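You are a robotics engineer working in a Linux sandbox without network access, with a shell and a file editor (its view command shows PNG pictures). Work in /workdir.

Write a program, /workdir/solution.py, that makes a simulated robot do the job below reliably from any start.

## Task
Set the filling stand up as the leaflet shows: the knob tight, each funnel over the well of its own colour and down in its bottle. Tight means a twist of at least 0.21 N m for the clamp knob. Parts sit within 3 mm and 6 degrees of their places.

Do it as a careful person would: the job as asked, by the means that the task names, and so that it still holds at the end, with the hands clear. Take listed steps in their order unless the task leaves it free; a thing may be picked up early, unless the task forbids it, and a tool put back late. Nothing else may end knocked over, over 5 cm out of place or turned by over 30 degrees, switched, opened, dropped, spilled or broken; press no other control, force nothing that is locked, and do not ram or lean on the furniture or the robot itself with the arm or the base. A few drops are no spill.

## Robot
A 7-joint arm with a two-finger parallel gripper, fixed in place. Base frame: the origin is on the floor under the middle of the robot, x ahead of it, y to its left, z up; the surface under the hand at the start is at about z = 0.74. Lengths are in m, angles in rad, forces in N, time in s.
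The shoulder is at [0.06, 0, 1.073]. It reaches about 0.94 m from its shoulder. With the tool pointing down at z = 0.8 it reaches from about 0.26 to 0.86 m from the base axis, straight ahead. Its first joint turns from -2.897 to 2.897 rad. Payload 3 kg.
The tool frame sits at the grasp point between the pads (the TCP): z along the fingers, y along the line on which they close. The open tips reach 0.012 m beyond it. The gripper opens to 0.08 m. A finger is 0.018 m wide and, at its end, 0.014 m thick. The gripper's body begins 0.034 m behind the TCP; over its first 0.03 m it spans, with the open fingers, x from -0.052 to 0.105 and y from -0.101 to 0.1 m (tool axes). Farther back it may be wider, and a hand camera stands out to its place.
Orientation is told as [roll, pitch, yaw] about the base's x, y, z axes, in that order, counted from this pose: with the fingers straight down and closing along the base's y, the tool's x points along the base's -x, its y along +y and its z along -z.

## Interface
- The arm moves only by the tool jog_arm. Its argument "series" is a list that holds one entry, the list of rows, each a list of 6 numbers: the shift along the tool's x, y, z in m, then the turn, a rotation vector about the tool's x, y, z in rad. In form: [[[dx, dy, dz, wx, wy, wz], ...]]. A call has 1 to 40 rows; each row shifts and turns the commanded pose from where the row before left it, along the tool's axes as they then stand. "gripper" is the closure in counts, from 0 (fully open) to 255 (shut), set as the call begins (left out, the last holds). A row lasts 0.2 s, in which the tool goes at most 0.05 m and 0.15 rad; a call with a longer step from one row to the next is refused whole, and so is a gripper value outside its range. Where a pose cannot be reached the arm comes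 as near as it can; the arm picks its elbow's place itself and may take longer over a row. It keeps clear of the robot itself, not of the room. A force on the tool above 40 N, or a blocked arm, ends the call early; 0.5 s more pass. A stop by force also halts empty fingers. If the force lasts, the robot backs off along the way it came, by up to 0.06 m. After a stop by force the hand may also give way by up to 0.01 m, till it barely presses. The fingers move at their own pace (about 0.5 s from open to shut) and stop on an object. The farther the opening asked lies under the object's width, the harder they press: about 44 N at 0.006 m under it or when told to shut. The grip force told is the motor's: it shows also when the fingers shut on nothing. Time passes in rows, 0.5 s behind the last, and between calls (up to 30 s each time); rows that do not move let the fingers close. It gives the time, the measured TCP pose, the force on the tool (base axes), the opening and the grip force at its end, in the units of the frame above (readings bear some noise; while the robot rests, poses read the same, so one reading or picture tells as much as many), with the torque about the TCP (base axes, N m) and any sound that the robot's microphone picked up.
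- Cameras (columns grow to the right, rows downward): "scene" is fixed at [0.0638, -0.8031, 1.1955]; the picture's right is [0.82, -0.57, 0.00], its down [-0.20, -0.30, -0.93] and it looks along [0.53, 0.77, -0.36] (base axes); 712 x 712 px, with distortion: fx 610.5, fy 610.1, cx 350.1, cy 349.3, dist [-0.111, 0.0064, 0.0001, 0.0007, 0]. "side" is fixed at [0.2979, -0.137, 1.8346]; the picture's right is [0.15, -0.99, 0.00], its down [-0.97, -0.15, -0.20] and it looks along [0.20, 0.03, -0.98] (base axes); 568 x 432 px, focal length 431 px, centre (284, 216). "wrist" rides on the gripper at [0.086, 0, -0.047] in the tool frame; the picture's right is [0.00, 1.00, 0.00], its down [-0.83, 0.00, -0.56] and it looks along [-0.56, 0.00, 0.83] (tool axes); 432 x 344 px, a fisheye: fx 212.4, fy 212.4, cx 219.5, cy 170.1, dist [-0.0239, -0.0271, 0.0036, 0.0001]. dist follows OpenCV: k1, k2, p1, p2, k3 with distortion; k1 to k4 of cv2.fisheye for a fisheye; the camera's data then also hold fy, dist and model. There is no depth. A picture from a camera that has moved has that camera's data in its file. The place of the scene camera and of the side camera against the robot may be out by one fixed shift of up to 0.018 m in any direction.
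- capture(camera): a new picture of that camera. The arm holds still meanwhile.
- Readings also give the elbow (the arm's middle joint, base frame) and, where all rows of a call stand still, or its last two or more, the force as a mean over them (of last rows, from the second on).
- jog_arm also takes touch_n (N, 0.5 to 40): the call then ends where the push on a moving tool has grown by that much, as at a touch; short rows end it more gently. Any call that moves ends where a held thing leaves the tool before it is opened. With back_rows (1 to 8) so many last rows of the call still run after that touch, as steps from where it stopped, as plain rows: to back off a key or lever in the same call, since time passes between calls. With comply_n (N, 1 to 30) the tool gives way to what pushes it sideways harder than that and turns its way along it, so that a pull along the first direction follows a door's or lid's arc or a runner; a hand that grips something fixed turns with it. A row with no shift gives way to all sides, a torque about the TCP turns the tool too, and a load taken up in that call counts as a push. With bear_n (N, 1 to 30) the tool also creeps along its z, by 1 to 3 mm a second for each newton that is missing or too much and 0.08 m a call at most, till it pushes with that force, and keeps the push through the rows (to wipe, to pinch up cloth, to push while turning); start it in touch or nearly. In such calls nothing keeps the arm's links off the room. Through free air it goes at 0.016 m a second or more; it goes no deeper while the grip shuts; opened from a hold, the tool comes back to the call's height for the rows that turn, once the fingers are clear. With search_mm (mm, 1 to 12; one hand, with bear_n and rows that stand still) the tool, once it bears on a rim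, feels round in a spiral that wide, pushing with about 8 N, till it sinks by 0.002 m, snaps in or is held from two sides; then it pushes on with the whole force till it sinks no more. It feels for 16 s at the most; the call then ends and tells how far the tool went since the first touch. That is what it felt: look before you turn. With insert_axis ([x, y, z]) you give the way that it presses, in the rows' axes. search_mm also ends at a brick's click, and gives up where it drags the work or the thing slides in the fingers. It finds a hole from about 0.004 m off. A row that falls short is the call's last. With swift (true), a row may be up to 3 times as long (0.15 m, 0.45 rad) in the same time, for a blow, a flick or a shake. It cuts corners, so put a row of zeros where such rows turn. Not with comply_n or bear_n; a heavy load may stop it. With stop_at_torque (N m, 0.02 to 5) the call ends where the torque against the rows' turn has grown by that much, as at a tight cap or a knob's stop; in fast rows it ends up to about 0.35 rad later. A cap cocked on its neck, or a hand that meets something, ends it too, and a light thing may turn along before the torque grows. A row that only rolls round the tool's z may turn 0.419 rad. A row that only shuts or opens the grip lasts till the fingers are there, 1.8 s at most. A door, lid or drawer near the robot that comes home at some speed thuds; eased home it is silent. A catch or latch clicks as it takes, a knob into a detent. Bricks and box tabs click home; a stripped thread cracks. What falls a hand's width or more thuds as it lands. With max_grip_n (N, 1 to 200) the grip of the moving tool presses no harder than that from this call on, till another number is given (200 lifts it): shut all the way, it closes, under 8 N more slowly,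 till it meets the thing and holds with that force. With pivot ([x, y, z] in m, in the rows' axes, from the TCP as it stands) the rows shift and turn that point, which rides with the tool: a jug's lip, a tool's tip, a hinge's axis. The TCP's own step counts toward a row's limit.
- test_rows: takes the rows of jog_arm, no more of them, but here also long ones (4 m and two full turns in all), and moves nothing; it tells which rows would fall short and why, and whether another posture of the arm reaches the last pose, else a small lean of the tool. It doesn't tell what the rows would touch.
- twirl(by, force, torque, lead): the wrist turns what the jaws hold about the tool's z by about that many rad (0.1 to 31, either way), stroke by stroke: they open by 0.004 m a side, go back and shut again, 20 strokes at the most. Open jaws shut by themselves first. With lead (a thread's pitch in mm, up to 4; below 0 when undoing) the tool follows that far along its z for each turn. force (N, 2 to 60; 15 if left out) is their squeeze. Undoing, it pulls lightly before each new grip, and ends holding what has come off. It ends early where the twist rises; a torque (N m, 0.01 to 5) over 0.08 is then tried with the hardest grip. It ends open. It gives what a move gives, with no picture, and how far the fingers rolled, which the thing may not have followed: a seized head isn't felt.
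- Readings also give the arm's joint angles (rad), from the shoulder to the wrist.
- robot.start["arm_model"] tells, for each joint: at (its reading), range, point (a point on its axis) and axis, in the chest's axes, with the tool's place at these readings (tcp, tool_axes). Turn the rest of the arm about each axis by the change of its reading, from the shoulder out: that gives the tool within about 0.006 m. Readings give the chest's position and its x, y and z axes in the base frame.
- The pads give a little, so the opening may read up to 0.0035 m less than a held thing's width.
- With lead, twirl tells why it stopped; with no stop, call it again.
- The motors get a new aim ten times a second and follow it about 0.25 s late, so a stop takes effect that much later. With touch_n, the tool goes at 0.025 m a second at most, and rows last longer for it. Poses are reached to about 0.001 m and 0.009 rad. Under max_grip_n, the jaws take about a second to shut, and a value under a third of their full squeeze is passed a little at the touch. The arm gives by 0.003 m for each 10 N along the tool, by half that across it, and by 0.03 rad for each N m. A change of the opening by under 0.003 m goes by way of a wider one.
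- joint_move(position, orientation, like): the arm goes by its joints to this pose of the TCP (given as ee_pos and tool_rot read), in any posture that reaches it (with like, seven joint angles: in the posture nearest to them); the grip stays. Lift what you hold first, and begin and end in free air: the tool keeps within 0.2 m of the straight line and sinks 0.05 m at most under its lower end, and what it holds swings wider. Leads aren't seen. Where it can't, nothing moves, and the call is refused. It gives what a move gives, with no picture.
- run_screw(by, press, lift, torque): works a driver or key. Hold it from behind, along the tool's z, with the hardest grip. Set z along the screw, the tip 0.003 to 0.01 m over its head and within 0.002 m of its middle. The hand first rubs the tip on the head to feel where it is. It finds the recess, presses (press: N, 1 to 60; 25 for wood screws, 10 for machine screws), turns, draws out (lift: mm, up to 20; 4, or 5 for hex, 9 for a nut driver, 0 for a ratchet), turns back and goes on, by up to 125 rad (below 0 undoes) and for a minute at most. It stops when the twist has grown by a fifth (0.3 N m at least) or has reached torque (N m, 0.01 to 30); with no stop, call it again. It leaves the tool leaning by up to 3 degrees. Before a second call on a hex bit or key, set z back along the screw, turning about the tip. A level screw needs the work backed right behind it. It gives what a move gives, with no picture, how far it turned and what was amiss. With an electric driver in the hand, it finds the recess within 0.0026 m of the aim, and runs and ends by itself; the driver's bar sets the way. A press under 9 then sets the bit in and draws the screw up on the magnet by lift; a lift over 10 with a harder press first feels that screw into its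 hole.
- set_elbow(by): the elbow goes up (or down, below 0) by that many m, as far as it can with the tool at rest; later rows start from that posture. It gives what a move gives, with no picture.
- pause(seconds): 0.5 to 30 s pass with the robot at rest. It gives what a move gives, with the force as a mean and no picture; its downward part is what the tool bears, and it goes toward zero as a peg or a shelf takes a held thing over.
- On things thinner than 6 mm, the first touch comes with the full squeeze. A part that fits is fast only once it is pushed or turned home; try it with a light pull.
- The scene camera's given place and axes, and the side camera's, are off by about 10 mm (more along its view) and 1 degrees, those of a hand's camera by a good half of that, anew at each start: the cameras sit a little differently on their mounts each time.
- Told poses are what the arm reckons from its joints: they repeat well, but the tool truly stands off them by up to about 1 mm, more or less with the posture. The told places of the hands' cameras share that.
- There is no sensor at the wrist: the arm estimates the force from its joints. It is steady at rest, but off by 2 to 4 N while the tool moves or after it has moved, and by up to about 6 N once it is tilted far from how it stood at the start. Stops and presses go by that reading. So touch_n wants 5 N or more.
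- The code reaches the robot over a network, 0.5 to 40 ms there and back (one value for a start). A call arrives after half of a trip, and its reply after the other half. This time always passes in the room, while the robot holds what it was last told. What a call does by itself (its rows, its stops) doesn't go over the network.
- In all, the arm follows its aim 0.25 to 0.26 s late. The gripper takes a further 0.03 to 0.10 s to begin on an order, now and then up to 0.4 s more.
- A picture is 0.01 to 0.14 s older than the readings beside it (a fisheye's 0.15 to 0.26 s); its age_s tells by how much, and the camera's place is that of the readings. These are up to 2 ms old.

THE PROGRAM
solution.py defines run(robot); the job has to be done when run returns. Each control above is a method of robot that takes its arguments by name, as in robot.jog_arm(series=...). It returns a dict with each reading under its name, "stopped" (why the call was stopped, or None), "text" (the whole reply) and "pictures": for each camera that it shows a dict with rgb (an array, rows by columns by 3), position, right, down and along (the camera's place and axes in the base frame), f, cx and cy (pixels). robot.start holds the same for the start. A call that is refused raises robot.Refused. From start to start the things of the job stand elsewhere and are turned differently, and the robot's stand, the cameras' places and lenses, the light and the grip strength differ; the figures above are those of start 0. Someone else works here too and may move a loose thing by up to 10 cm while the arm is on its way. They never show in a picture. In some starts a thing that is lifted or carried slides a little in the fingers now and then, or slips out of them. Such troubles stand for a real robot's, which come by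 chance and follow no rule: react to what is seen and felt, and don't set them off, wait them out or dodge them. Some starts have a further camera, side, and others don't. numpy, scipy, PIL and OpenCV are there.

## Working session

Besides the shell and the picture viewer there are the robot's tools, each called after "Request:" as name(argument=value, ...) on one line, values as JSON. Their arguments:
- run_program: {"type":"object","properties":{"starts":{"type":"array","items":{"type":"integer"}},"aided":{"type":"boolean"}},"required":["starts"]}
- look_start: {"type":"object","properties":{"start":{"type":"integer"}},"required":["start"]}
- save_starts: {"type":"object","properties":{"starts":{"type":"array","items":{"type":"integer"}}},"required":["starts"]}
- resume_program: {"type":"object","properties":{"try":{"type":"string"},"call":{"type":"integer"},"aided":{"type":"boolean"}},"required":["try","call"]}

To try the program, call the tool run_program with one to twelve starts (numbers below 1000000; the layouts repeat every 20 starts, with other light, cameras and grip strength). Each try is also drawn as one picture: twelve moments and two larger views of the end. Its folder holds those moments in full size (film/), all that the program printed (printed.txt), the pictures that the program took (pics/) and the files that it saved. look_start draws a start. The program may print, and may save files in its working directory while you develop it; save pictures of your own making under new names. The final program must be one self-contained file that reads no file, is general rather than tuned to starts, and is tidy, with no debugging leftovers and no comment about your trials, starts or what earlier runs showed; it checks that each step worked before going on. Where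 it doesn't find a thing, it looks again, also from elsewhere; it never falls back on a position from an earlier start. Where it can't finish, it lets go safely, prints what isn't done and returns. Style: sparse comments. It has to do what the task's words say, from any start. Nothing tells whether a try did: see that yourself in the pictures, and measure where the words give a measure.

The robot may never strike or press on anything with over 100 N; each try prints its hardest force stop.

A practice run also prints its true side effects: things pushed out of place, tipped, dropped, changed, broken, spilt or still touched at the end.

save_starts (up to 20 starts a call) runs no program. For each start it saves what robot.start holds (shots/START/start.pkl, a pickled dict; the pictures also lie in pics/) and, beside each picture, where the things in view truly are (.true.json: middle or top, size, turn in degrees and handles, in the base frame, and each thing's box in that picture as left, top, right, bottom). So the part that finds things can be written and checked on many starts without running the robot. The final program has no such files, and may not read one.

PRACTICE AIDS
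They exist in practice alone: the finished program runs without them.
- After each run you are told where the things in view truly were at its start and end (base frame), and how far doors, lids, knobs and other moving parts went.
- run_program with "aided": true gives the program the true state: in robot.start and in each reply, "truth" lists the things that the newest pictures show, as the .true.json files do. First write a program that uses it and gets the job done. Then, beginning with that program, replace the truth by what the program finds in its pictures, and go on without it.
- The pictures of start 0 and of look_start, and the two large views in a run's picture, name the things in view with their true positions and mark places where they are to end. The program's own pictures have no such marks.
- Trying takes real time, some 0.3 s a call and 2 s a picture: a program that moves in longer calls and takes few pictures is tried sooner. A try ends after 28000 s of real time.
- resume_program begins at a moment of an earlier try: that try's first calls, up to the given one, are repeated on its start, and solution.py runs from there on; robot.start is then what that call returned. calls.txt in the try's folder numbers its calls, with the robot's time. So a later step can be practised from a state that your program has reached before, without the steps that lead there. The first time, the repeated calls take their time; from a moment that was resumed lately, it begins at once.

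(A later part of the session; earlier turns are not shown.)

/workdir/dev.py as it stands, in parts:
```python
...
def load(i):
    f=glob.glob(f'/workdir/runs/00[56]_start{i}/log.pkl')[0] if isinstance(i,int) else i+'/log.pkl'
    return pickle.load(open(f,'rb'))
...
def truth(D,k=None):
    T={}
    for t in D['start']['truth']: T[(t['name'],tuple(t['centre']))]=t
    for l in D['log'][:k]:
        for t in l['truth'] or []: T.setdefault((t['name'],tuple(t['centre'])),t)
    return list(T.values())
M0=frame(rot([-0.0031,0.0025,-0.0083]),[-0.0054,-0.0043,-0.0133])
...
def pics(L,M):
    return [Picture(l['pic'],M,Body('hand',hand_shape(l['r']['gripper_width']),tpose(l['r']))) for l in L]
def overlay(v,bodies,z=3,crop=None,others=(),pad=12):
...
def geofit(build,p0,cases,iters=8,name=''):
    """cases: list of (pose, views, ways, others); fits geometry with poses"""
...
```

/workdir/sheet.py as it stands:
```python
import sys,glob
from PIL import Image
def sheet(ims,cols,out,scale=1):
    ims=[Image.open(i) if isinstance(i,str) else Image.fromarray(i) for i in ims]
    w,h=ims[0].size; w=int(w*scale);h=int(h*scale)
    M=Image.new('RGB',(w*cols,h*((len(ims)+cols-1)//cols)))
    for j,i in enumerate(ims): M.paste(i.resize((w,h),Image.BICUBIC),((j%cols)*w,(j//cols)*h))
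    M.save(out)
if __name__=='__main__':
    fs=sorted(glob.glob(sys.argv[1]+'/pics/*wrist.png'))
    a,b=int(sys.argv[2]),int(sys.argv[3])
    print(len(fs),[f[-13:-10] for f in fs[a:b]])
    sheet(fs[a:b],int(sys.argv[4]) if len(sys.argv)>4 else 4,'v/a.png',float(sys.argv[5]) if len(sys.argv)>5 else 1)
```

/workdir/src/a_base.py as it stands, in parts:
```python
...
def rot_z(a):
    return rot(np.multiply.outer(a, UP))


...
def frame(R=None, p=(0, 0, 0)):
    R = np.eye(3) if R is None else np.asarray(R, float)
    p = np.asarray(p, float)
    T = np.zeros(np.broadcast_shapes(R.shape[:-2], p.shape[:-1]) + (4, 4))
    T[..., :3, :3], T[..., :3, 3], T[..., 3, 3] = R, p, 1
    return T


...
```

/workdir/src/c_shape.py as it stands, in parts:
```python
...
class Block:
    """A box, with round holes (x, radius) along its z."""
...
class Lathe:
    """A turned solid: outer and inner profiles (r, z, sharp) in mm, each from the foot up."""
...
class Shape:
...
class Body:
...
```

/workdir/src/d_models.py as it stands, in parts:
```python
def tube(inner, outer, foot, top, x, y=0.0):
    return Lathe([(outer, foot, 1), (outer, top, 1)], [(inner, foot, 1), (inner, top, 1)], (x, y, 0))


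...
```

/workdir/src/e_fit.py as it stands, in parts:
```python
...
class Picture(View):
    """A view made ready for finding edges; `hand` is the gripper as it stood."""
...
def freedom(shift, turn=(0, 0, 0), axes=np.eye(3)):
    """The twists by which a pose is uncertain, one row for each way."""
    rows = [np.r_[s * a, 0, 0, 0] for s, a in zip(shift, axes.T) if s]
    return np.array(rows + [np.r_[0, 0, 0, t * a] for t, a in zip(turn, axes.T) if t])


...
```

View /workdir/v/a.png

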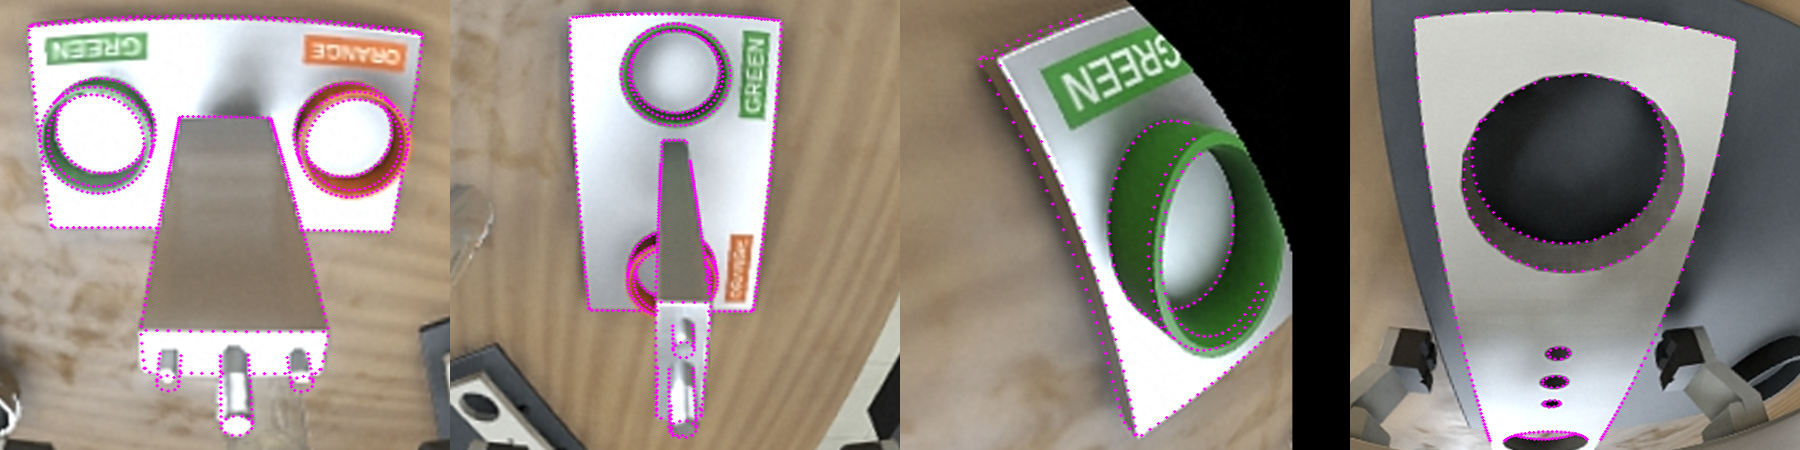

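```bash
cd /workdir; sed -i 's/^M0=.*/M0=frame(rot([-0.0028,0.0047,-0.0078]),[-0.0062,-0.00423,-0.01358])/' dev.py; cat > t3.py <<'EOF'
from dev import *
L=load('runs/007_start0')['log']; L2=[l for l in load(0)['log'] if l['cam']=='wrist']
V=pics(L,M0); W=pics(L2,M0)
E=[Picture(r['pictures']['wrist'],M0) for r in load('runs/003_start0')[:-1]]
w2=freedom((0.002,0.002,0)); w3=freedom((0.002,0.002,0),(0,0,0.02)); w5=freedom((0.002,0.002,0.002),(0.05,0.05,0))
Z=0.7415
def funnel(r0,r1,z1,r2,z2,z3,R,ri,zi,rb,H): return Shape(Lathe([(r0, 0, 1), (r1, z1, 0), (r2, z2, 0), (r2, z3, 0), (R, z3, 1), (R, H, 1)],
                     [(3, 0, 0), (4, 31, 0), (rb, 46, 0), (rb, zi, 1), (ri, zi, 1), (ri, H, 1)],step=0.00293))
F1=frame(None,[0.488,-0.265,Z]);F2=frame(None,[0.426,-0.385,Z])
sh,ps=geofit(funnel,dict(r0=4.7,r1=5.7,z1=30,r2=19,z2=44,z3=50,R=29,ri=26,zi=54,rb=17,H=80),[(F1,[V[30],E[9],E[10],E[11]],w2,()),(F2,[V[30],E[9],E[10],E[11]],w2,())])
ims=[overlay(E[10],[Body('',sh,ps[0])],crop=360),overlay(E[11],[Body('',sh,ps[0])],crop=360),overlay(E[9],[Body('',sh,ps[1])],crop=360)]
def cup(r0,r1,zf,rf,R,ri,H): return Shape(Lathe([(r0, 0, 0), (r1, 6, 0), (r1, zf-1.5, 0), (rf, zf-1.5, 0), (rf, zf, 1), (R, zf, 0), (R, H, 1)],
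                  [(0, 0, 0), (0, 3, 0), (22, 3, 0), (ri, H, 1)],step=0.00293))
C1=frame(None,[0.676,-0.351,Z+0.008]);C2=frame(None,[0.687,-0.211,Z+0.008])
sh,ps=geofit(cup,dict(r0=19,r1=25,zf=18.5,rf=29,R=27,ri=24,H=33),[(C1,[E[12],E[14],V[37],W[8]],w2,()),(C2,[E[12],E[14],W[8]],w2,())])
ims+=[overlay(E[12],[Body('',sh,ps[0])],crop=360),overlay(E[12],[Body('',sh,ps[1])],crop=360)]
def knob(R,ri,H): return Shape(Lathe([(R, 0, 1), (R, H, 1)], [(ri, 0, 0), (ri, H, 1)], step=0.00193))
sh,ps=geofit(knob,dict(R=15,ri=4,H=18),[(frame(None,[0.834,-0.347,Z]),[E[13],E[14],W[8]],w2,())])
ims+=[overlay(E[13],[Body('',sh,ps[0])],crop=360)]
def tb(x,y,ri,ro,z,rx,ry): return Shape(Block((x/1e3, y/1e3, BOARD), (0, 0, BOARD / 2), step=0.0079),tube(ri, ro, 8, z, -rx/1e3, ry/1e3), tube(ri, ro, 8, z, rx/1e3, ry/1e3))
sh,ps=geofit(tb,dict(x=220,y=240,ri=20,ro=24,z=64,rx=55,ry=80),[(frame(rot_z(-np.pi/2),[0.659,-0.32,Z]),[E[9],E[12],E[13],E[14],W[8],W[1]],w3,())])
ims+=[overlay(E[12],[Body('',sh,ps[0])],crop=360)]
def bottle(r0,R,z1,r2,z2,rn,z3,H): return Shape(Lathe([(r0, 0, 1), (R, 5, 0), (R, z1, 0), (r2, z2, 0), (rn, z3, 0), (rn, H, 1)],step=0.00293),clear=True)
sh,ps=geofit(bottle,dict(r0=20,R=24.2,z1=112,r2=21,z2=120,rn=12.5,z3=128,H=154),[(frame(None,[0.600,-0.011,Z]),V[:9]+[V[23],E[5],E[9],W[2]],w2,()),(frame(None,[0.692,0.324,Z+0.008]),[E[2],E[4],E[1],W[5],W[6]],w2,())])
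ims+=[overlay(E[4],[Body('',sh,ps[1])],crop=360),overlay(V[23],[Body('',sh,ps[0])],crop=360),overlay(V[1],[Body('',sh,ps[0])],crop=360)]
sheet(ims,5,'v/a.png')
# leaflet
A=frame(rot_z(np.radians(-94)),[0.915,-0.05,0.873])
print([t for t in truth(load(1)) if t['name']=='leaflet'])
EOF
time python3 t3.py
```

```text
 r0=4.89(0.07) r1=5.42(0.11) z1=28.51(0.28) r2=18.58(0.40) z2=44.42(0.46) z3=50.64(0.10) R=29.27(0.03) ri=26.07(0.03) zi=54.68(0.09) rb=14.89(0.10) H=79.41(0.03)
    [ 1.3583 -0.7307  0.    ] 0.0
    [ 0.1252 -1.4539  0.    ] 0.0
 r0=17.82(0.52) r1=24.78(0.20) zf=20.57(0.10) rf=29.63(0.06) R=27.70(0.04) ri=23.36(0.05) H=32.75(0.07)
    [0.0672 0.2198 0.    ] 0.0
    [-0.1237  0.4621  0.    ] 0.0
 R=15.00(0.07) ri=2.68(0.20) H=18.01(0.23)
    [ 1.4694 -0.5708  0.    ] 0.0
 x=220.12(0.11) y=240.46(0.13) ri=20.22(0.03) ro=24.41(0.02) z=65.48(0.05) rx=54.84(0.03) ry=79.11(0.08)
    [-0.0161 -0.2988  0.    ] 0.16
 r0=21.75(0.08) R=24.55(0.03) z1=108.51(0.37) r2=18.92(0.29) z2=121.28(0.46) rn=12.95(0.04) z3=127.82(0.36) H=154.77(0.09)
    [ 0.2309 -0.5949  0.    ] 0.0
    [-0.7574  1.7498  0.    ] 0.0
[{'name': 'leaflet', 'centre': [0.917, -0.057, 0.873], 'size': [0.42, 0.193, 0.265], 'yaw': -92.0, 'tilt': 0, 'foot_top_z': [0.74, 1.005]}]
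real	0m13.667s
user	0m12.518s
sys	0m0.685s
```

View /workdir/v/a.png

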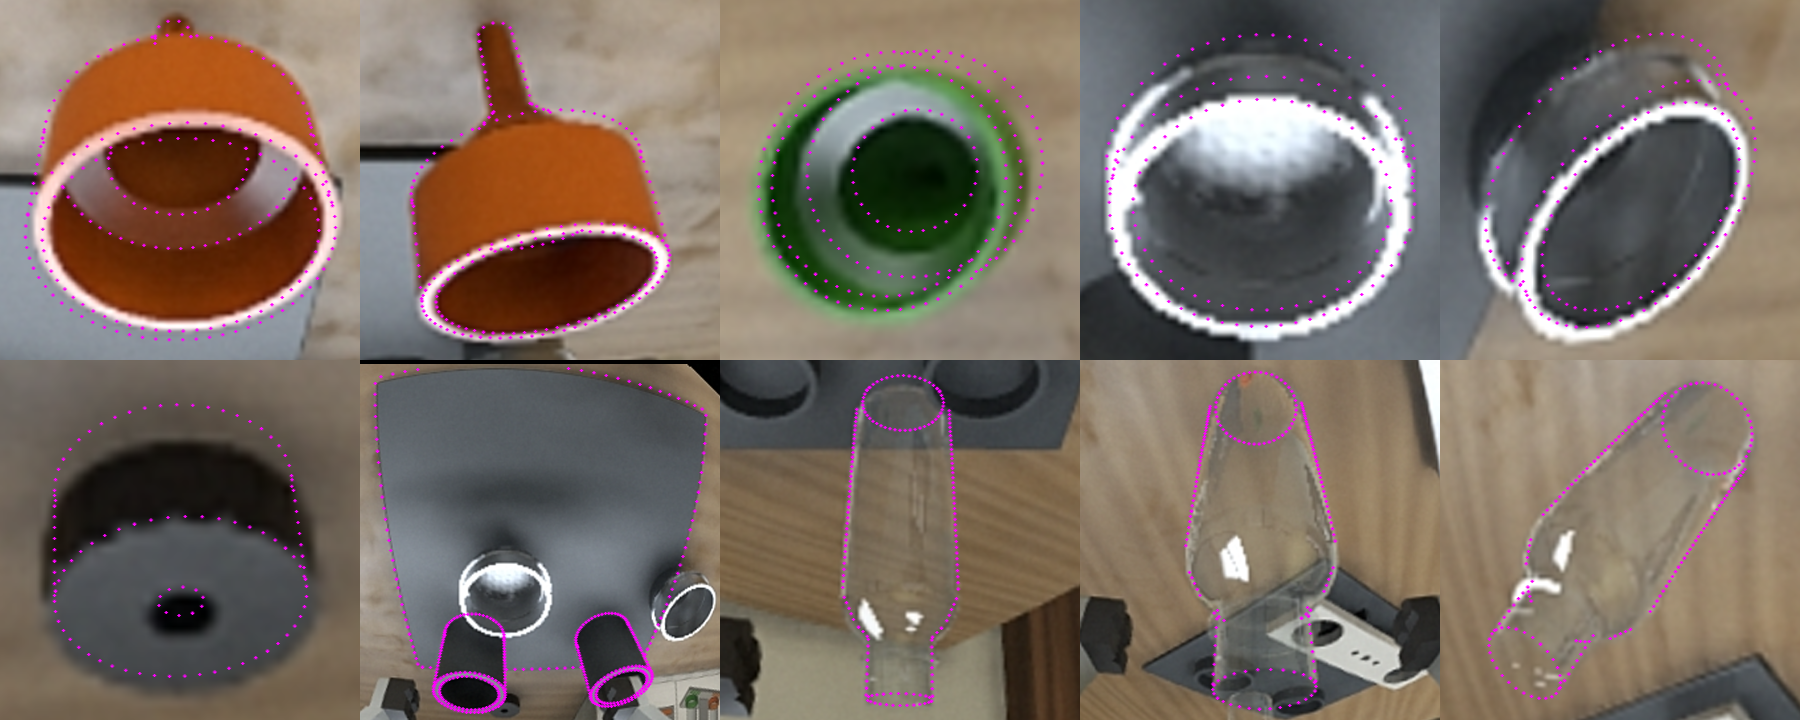

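```bash
cd /workdir && ls && wc -l src/*.py
```

```text
dev.py
pics
run1.py
run2.py
runs
sheet.py
shots
solution.py
src
start0
t1.py
t2.py
t3.py
v
  135 src/a_base.py
   59 src/b_view.py
  159 src/c_shape.py
   37 src/d_models.py
  152 src/e_fit.py
   38 src/x_collect.py
  580 total
```

```bash
cd /workdir && cat src/a_base.py src/b_view.py src/c_shape.py src/d_models.py
```

```text
import numpy as np
import cv2
from scipy import ndimage
from scipy.spatial.transform import Rotation

UP = np.array([0.0, 0.0, 1.0])
TOOL_DOWN = np.diag([-1.0, 1.0, -1.0])


def norm(v):
    return np.linalg.norm(v, axis=-1)


def unit(v):
    v = np.asarray(v, float)
    return v / np.maximum(norm(v), 1e-12)[..., None]


def rot(vec):
    return Rotation.from_rotvec(vec).as_matrix()


def rotvec(R):
    return Rotation.from_matrix(R).as_rotvec()


def rot_z(a):
    return rot(np.multiply.outer(a, UP))


def wrap(a, period=2 * np.pi):
    return (a + period / 2) % period - period / 2


def frame(R=None, p=(0, 0, 0)):
    R = np.eye(3) if R is None else np.asarray(R, float)
    p = np.asarray(p, float)
    T = np.zeros(np.broadcast_shapes(R.shape[:-2], p.shape[:-1]) + (4, 4))
    T[..., :3, :3], T[..., :3, 3], T[..., 3, 3] = R, p, 1
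    return T


def inv(T):
    Rt = np.swapaxes(T[..., :3, :3], -1, -2)
    return frame(Rt, -(Rt @ T[..., :3, 3:])[..., 0])


def apply(T, P):
    return P @ np.swapaxes(T[..., :3, :3], -1, -2) + T[..., None, :3, 3]


def shifted(T, d):
    T = T.copy()
    T[..., :3, 3] += d
    return T


def turn_between(a, b):
    axis = np.cross(a, b)
    if norm(axis) < 1e-9:
        return np.eye(3)
    return rot(unit(axis) * np.arctan2(norm(axis), np.dot(a, b)))


def axis_frame(axis, p):
    return frame(turn_between(UP, unit(axis)), p)


def blend(A, B, s):
    s = np.asarray(s, float)
    w = rotvec(A[:3, :3].T @ B[:3, :3])
    return frame(A[:3, :3] @ rot(np.multiply.outer(s, w)), A[:3, 3] + np.multiply.outer(s, B[:3, 3] - A[:3, 3]))


def gap(A, B):
    return norm(A[:3, 3] - B[:3, 3]), norm(rotvec(A[:3, :3].T @ B[:3, :3]))


class Kinematics:
    def __init__(self, start):
        m = start["arm_model"]
        chest = frame(np.array(start["chest axes"]).T, start["chest position"])
        self.q0 = np.array(m["at"])
        self.lo, self.hi = np.array(m["range"]).T
        self.point = apply(chest, np.array(m["point"]))
        self.axis = unit(np.array(m["axis"]) @ chest[:3, :3].T)
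        self.tool = chest @ frame(rot(rotvec(np.array(m["tool_axes"]).T)), m["tcp"])
        self.skew = np.array([np.cross(a, np.eye(3)).T for a in self.axis])
        self.shoulder = self.point[0]

    def chain(self, q):
        d = np.asarray(q) - self.q0
        T, out = np.eye(4), []
        for i, K in enumerate(self.skew):
            s, c = np.sin(d[..., i, None, None]), np.cos(d[..., i, None, None])
            R = np.eye(3) + s * K + (1 - c) * (K @ K)
            T = T @ frame(R, self.point[i] - R @ self.point[i])
            out.append(T)
        return out

    def fk(self, q):
        return self.chain(q)[-1] @ self.tool

    def jacobian(self, q):
        chain = self.chain(q)
        T = chain[-1] @ self.tool
        cols = []
        for C, p, a in zip(chain, self.point, self.axis):
            w = C[..., :3, :3] @ a
            arm = T[..., :3, 3] - C[..., :3, :3] @ p - C[..., :3, 3]
            cols.append(np.concatenate([np.cross(w, arm), 0.25 * w], -1))
        return T, np.stack(cols, -1)

    def ik(self, T, q, margin=0.05, steps=40):
        q = np.array(np.broadcast_to(q, (len(T), 7)))
        lo, hi = self.lo + margin, self.hi - margin
        live, ok = np.arange(len(T)), np.zeros(len(T), bool)
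        for _ in range(steps):
            now, J = self.jacobian(q[live])
            w = rotvec(T[live, :3, :3] @ np.swapaxes(now[:, :3, :3], 1, 2))
            e = np.concatenate([T[live, :3, 3] - now[:, :3, 3], 0.25 * w], 1)
            done = norm(e) < 3e-4
            ok[live[done]] = True
            live, J, e = live[~done], J[~done], e[~done]
            if not len(live):
                break
            damp = (1e-4 + 0.05 * norm(e) ** 2)[:, None, None] * np.eye(6)
            for _ in range(2):
                Jt = np.swapaxes(J, 1, 2)
                dq = (Jt @ np.linalg.solve(J @ Jt + damp, e[..., None]))[..., 0]
                stuck = ((q[live] <= lo) & (dq < 0)) | ((q[live] >= hi) & (dq > 0))
                J = J * ~stuck[:, None]
            dq /= np.maximum(1, np.abs(dq).max(1) / 0.5)[:, None]
            q[live] = np.clip(q[live] + dq, lo, hi)
        return q, ok


class View:
    """One picture with its camera; `mount` is the correction of the camera's told pose."""

    def __init__(self, pic, mount=None):
        self.rgb = np.asarray(pic["rgb"])
        self.h, self.w = self.rgb.shape[:2]
        axes = np.array([pic["right"], pic["down"], pic["along"]], float).T
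        self.told = frame(rot(rotvec(axes)), pic["position"])
        self.f = np.array([pic["f"], pic.get("fy", pic["f"])], float)
        self.c = np.array([pic["cx"], pic["cy"]], float)
        self.fisheye = pic.get("model") == "fisheye"
        self.k = np.zeros(5)
        dist = np.ravel(pic.get("dist", []))
        self.k[:len(dist)] = dist[:5]
        self.remount(np.eye(4) if mount is None else mount)

    def remount(self, mount):
        self.pose = self.told @ mount
        self.eye = self.pose[:3, 3]

    def lens(self, X):
        k, z = self.k, X[..., 2]
        if self.fisheye:
            r = np.maximum(np.hypot(X[..., 0], X[..., 1]), 1e-9)
            t = np.arctan2(r, z)
            ahead = t < 1.2
            t2 = np.minimum(t, 1.3) ** 2
            xy = X[..., :2] * (t * (1 + t2 * (k[0] + t2 * (k[1] + t2 * (k[2] + t2 * k[3])))) / r)[..., None]
        else:
            x, y = np.moveaxis(X[..., :2] / np.maximum(z, 1e-6)[..., None], -1, 0)
            r2 = np.minimum(x * x + y * y, 1.6)
            ahead = (z > 0) & (r2 < 1.6)
            s = 1 + r2 * (k[0] + r2 * (k[1] + r2 * k[4]))
            xy = np.stack([x * s + 2 * k[2] * x * y + k[3] * (r2 + 2 * x * x),
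                           y * s + 2 * k[3] * x * y + k[2] * (r2 + 2 * y * y)], -1)
        return np.where(ahead[..., None], xy * self.f + self.c, -1e4)

    def project(self, P):
        return self.lens((P - self.eye) @ self.pose[:3, :3])

    def rays(self, uv):
        uv = np.asarray(uv, float)
        xy = (uv - self.c) / self.f
        if self.fisheye:
            r = np.maximum(norm(xy), 1e-9)
            grid = np.linspace(0, 1.3, 400)
            t = np.interp(r, grid * (1 + sum(self.k[i] * grid ** (2 * i + 2) for i in range(4))), grid)
            d = np.concatenate([xy * (np.sin(t) / r)[..., None], np.cos(t)[..., None]], -1)
        else:
            d = np.concatenate([xy, np.ones_like(xy[..., :1])], -1)
            for _ in range(8):
                d[..., :2] += np.clip((uv - self.lens(d)) / self.f, -0.2, 0.2)
        return unit(d) @ self.pose[:3, :3].T

    def on_level(self, uv, z):
        d = self.rays(uv)
        return self.eye + d * ((z - self.eye[2]) / np.minimum(d[..., 2], -1e-3))[..., None]


def segment(a, b, step):
    a, b = np.array(a, float), np.array(b, float)
    n = int(norm(b - a) / step + 0.7) or 1
    s = (np.arange(n)[:, None] + 0.5) / n
    return a + s * (b - a), np.tile(unit(b - a), (n, 1))


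def circle(r, z, step, x=0.0):
    n = max(10, int(round(2 * np.pi * r / step)))
    a = 2 * np.pi * (np.arange(n) + 0.5) / n
    c, s = np.cos(a), np.sin(a)
    return np.c_[x + r * c, r * s, np.full(n, z)], np.c_[-s, c, np.zeros(n)]


def join(curves):
    curves = list(curves) + [(np.zeros((0, 3)),) * 2]
    return tuple(np.concatenate(c) for c in zip(*curves))


class Block:
    """A box, with round holes (x, radius) along its z."""

    def __init__(self, size, at, turn=(0, 0, 0), holes=(), step=0.004):
        self.hi = np.array(size) / 2
        self.lo, self.pose, self.holes, self.step = -self.hi, frame(rot(turn), at), holes, step
        curves = []
        for k in range(3):
            for signs in ((1, 1, 1), (1, 1, -1), (1, -1, 1), (1, -1, -1)):
                a = np.roll(signs, k) * self.hi
                curves.append(segment(a, a - 2 * self.hi * np.eye(3)[k], step))
        curves += [circle(r, z, step / 2, x) for x, r in holes for z in (self.lo[2], self.hi[2])]
        self.creases = join(curves)

    def sdf(self, P):
        q = np.abs(P) - self.hi
        d = norm(np.maximum(q, 0)) + np.minimum(q.max(-1), 0)
        for x, r in self.holes:
            d = np.maximum(d, r - np.hypot(P[..., 0] - x, P[..., 1]))
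        return d

    def edges(self, eye):
        return self.creases

    def skin(self, step):
        ticks = [np.linspace(-h, h, int(np.ceil(2 * h / step)) + 1) for h in self.hi]
        P = np.stack(np.meshgrid(*ticks), -1).reshape(-1, 3)
        return P[np.abs(self.sdf(P)) < 1e-6]


class Lathe:
    """A turned solid: outer and inner profiles (r, z, sharp) in mm, each from the foot up."""

    CELL, PAD = 0.0004, 0.02

    def __init__(self, outer, inner=(), at=(0, 0, 0), step=0.003):
        nodes = np.array(list(outer) + list(inner)[::-1], float)
        self.outer, self.pose, self.step = nodes[:len(outer), :2] / 1000, frame(None, at), step
        self.creases = join(circle(r / 1000, z / 1000, step) for r, z, sharp in nodes if sharp)
        poly = nodes[:, :2] / 1000
        if not inner:
            poly = np.vstack([poly, poly[::-1] * [-1, 1]])
        self.radius = poly[:, 0].max()
        self.lo = np.array([-self.radius, -self.radius, poly[:, 1].min()])
        self.hi = np.array([self.radius, self.radius, poly[:, 1].max()])
        self.corner = np.array([self.radius + self.PAD, self.hi[2] + self.PAD])
        G = np.stack(np.meshgrid(np.arange(0, self.corner[0] + self.CELL, self.CELL),
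                                 np.arange(self.lo[2] - self.PAD, self.corner[1] + self.CELL, self.CELL),
                                 indexing="ij"), -1)
        d, inside = np.inf, False
        for a, b in zip(poly, np.roll(poly, -1, 0)):
            e = b - a + 1e-12
            s = np.clip((G - a) @ e / (e @ e), 0, 1)
            d = np.minimum(d, norm(G - a - s[..., None] * e))
            inside ^= ((a[1] > G[..., 1]) != (b[1] > G[..., 1])) & (G[..., 0] < a[0] + (G[..., 1] - a[1]) * e[0] / e[1])
        self.table = np.where(inside, -d, d)

    def sdf(self, P):
        r, z = np.hypot(P[..., 0], P[..., 1]), P[..., 2]
        rc, zc = np.minimum(r, self.corner[0]), np.clip(z, self.lo[2] - self.PAD, self.corner[1])
        i, j = (rc / self.CELL + 0.5).astype(int), ((zc - self.lo[2] + self.PAD) / self.CELL + 0.5).astype(int)
        return self.table[i, j] + np.hypot(r - rc, z - zc)

    def edges(self, eye):
        curves = [self.creases]
        far, way = np.hypot(*eye[:2]), np.arctan2(eye[1], eye[0])
        for (r0, z0), (r1, z1) in zip(self.outer, self.outer[1:]):
            if z1 - z0 < 0.002:
                continue
            c = (r0 + (r1 - r0) * (eye[2] - z0) / (z1 - z0)) / max(far, 1e-6)
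            for a in way + np.array([-1, 1]) * np.arccos(c) if abs(c) < 1 else ():
                u = np.array([np.cos(a), np.sin(a), 0])
                curves.append(segment(r0 * u + z0 * UP, r1 * u + z1 * UP, self.step))
        return join(curves)

    def skin(self, step):
        along = np.r_[0, np.cumsum(norm(np.diff(self.outer, axis=0)))]
        s = np.linspace(0, along[-1], int(np.ceil(along[-1] / step)) + 1)
        return join(circle(r, z, step) for r, z in zip(*(np.interp(s, along, c) for c in self.outer.T)))[0]


class Shape:
    def __init__(self, *parts, clear=False):
        self.parts, self.clear = parts, clear
        self.inverse = [inv(p.pose) for p in parts]
        corners = np.concatenate([apply(p.pose, np.where(np.indices((2, 2, 2)).reshape(3, -1).T, p.lo, p.hi))
                                  for p in parts])
        self.lo, self.hi = corners.min(0), corners.max(0)
        self.middle, self.reach = (self.lo + self.hi) / 2, norm(self.hi - self.lo) / 2

    def sdf(self, P):
        return np.min([p.sdf(apply(I, P)) for p, I in zip(self.parts, self.inverse)], 0)

    def skin(self, step):
        return np.concatenate([apply(p.pose, p.skin(step)) for p in self.parts])

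    def hides(self, eye, P, slack=-0.0005):
        hidden = np.zeros(len(P), bool)
        if self.clear:
            return hidden
        for part, I in zip(self.parts, self.inverse):
            Q = apply(I, P)
            ray = apply(I, eye[None]) - Q + 1e-12
            a, b = (part.lo - slack - Q) / ray, (part.hi + slack - Q) / ray
            t0, t1 = np.maximum(np.minimum(a, b).max(1), 0), np.minimum(np.maximum(a, b).min(1), 1)
            k = np.flatnonzero((t1 > t0) & ~hidden)
            if len(k):
                t = t0[k, None] + (t1 - t0)[k, None] * np.linspace(0.01, 0.99, 28)
                hidden[k] = part.sdf(Q[k, None] + t[..., None] * ray[k, None]).min(1) < slack
        return hidden

    def edges(self, eye):
        curves = []
        for part, I in zip(self.parts, self.inverse):
            P, D = part.edges(apply(I, eye[None])[0])
            curves.append((apply(part.pose, P), D @ part.pose[:3, :3].T))
        P, D = join(curves)
        keep = ~self.hides(eye, P)
        return P[keep], D[keep]


class Body:
    def __init__(self, name, shape, pose, score=0.0):
        self.name, self.shape, self.pose, self.score = name, shape, pose, score

    @property
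    def middle(self):
        return apply(self.pose, self.shape.middle[None])[0]

    def at(self, pose):
        return Body(self.name, self.shape, pose, self.score)

    def sdf(self, P):
        return self.shape.sdf(apply(inv(self.pose), P))

    def hides(self, eye, P, slack=-0.0005):
        I = inv(self.pose)
        return self.shape.hides(apply(I, eye[None])[0], apply(I, P), slack)


def tube(inner, outer, foot, top, x, y=0.0):
    return Lathe([(outer, foot, 1), (outer, top, 1)], [(inner, foot, 1), (inner, top, 1)], (x, y, 0))


def peg(radius, foot, top, x):
    return Lathe([(radius, foot, 0), (radius, top, 1)], at=(x, 0, 0), step=0.002)


def hand_shape(opening):
    parts = [Block((0.042, 0.206, 0.08), (0, 0, -0.074))]
    for s in (-1, 1):
        parts += [Block((0.018, 0.014, 0.021), (0, s * (opening / 2 + 0.007), 0.0015)),
                  Block((0.021, 0.022, 0.03), (0, s * (opening / 2 + 0.016), -0.02))]
    return Shape(*parts)


WELL_X, PLATE, POST, STUD, BOARD = 0.068, 0.010, 0.189, 0.211, 0.008
STAND = Shape(Block((0.21, 0.124, PLATE), (0, 0, PLATE / 2)),
              Block((0.048, 0.016, POST - PLATE), (0, 0, (POST + PLATE) / 2), step=0.003),
              tube(27, 31, 10, 30, -WELL_X), tube(27, 31, 10, 30, WELL_X),
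              peg(4, 189, 211, 0), peg(2.5, 189, 197, -0.017), peg(2.5, 189, 197, 0.017))
BRIDGE = Shape(Block((0.196, 0.052, 0.01), (0, 0, 0.005),
                     holes=[(-WELL_X, 0.02), (WELL_X, 0.02), (0, 0.0046), (-0.017, 0.0033), (0.017, 0.0033)]))
BOTTLE = Shape(Lathe([(20, 0, 1), (24.2, 5, 0), (24.2, 112, 0), (22, 119, 0), (12.5, 128, 0), (12.5, 154, 1)]),
               clear=True)
FUNNEL = Shape(Lathe([(4.7, 0, 1), (5.7, 30, 0), (19, 44, 0), (19, 50, 0), (29, 50, 1), (29, 80, 1)],
                     [(3, 0, 0), (4, 31, 0), (17, 46, 0), (17, 53, 1), (26, 53, 1), (26, 80, 1)]))
CUP = Shape(Lathe([(19, 0, 0), (25, 6, 0), (25, 17, 0), (29, 17, 0), (29, 18.5, 1), (27, 18.5, 0), (27, 33, 1)],
                  [(0, 0, 0), (0, 3, 0), (22, 3, 0), (24, 33, 1)]))
KNOB = Shape(Lathe([(15, 0, 1), (15, 18, 1)], [(4, 0, 0), (4, 18, 1)], step=0.002))
RING_BOARD = Shape(Block((0.22, 0.24, BOARD), (0, 0, BOARD / 2), step=0.008),
                   tube(27, 31, 8, 22, -0.054, 0.05), tube(27, 31, 8, 22, 0.054, 0.05),
                   Block((0.008, 0.06, 0.012), (-0.036, -0.075, 0.014)), Block((0.008, 0.06, 0.012), (0.036, -0.075, 0.014)))
TUBE_BOARD = Shape(Block((0.22, 0.24, BOARD), (0, 0, BOARD / 2), step=0.008),
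                   tube(19, 23.5, 8, 64, -0.055, 0.07), tube(19, 23.5, 8, 64, 0.055, 0.07))
```

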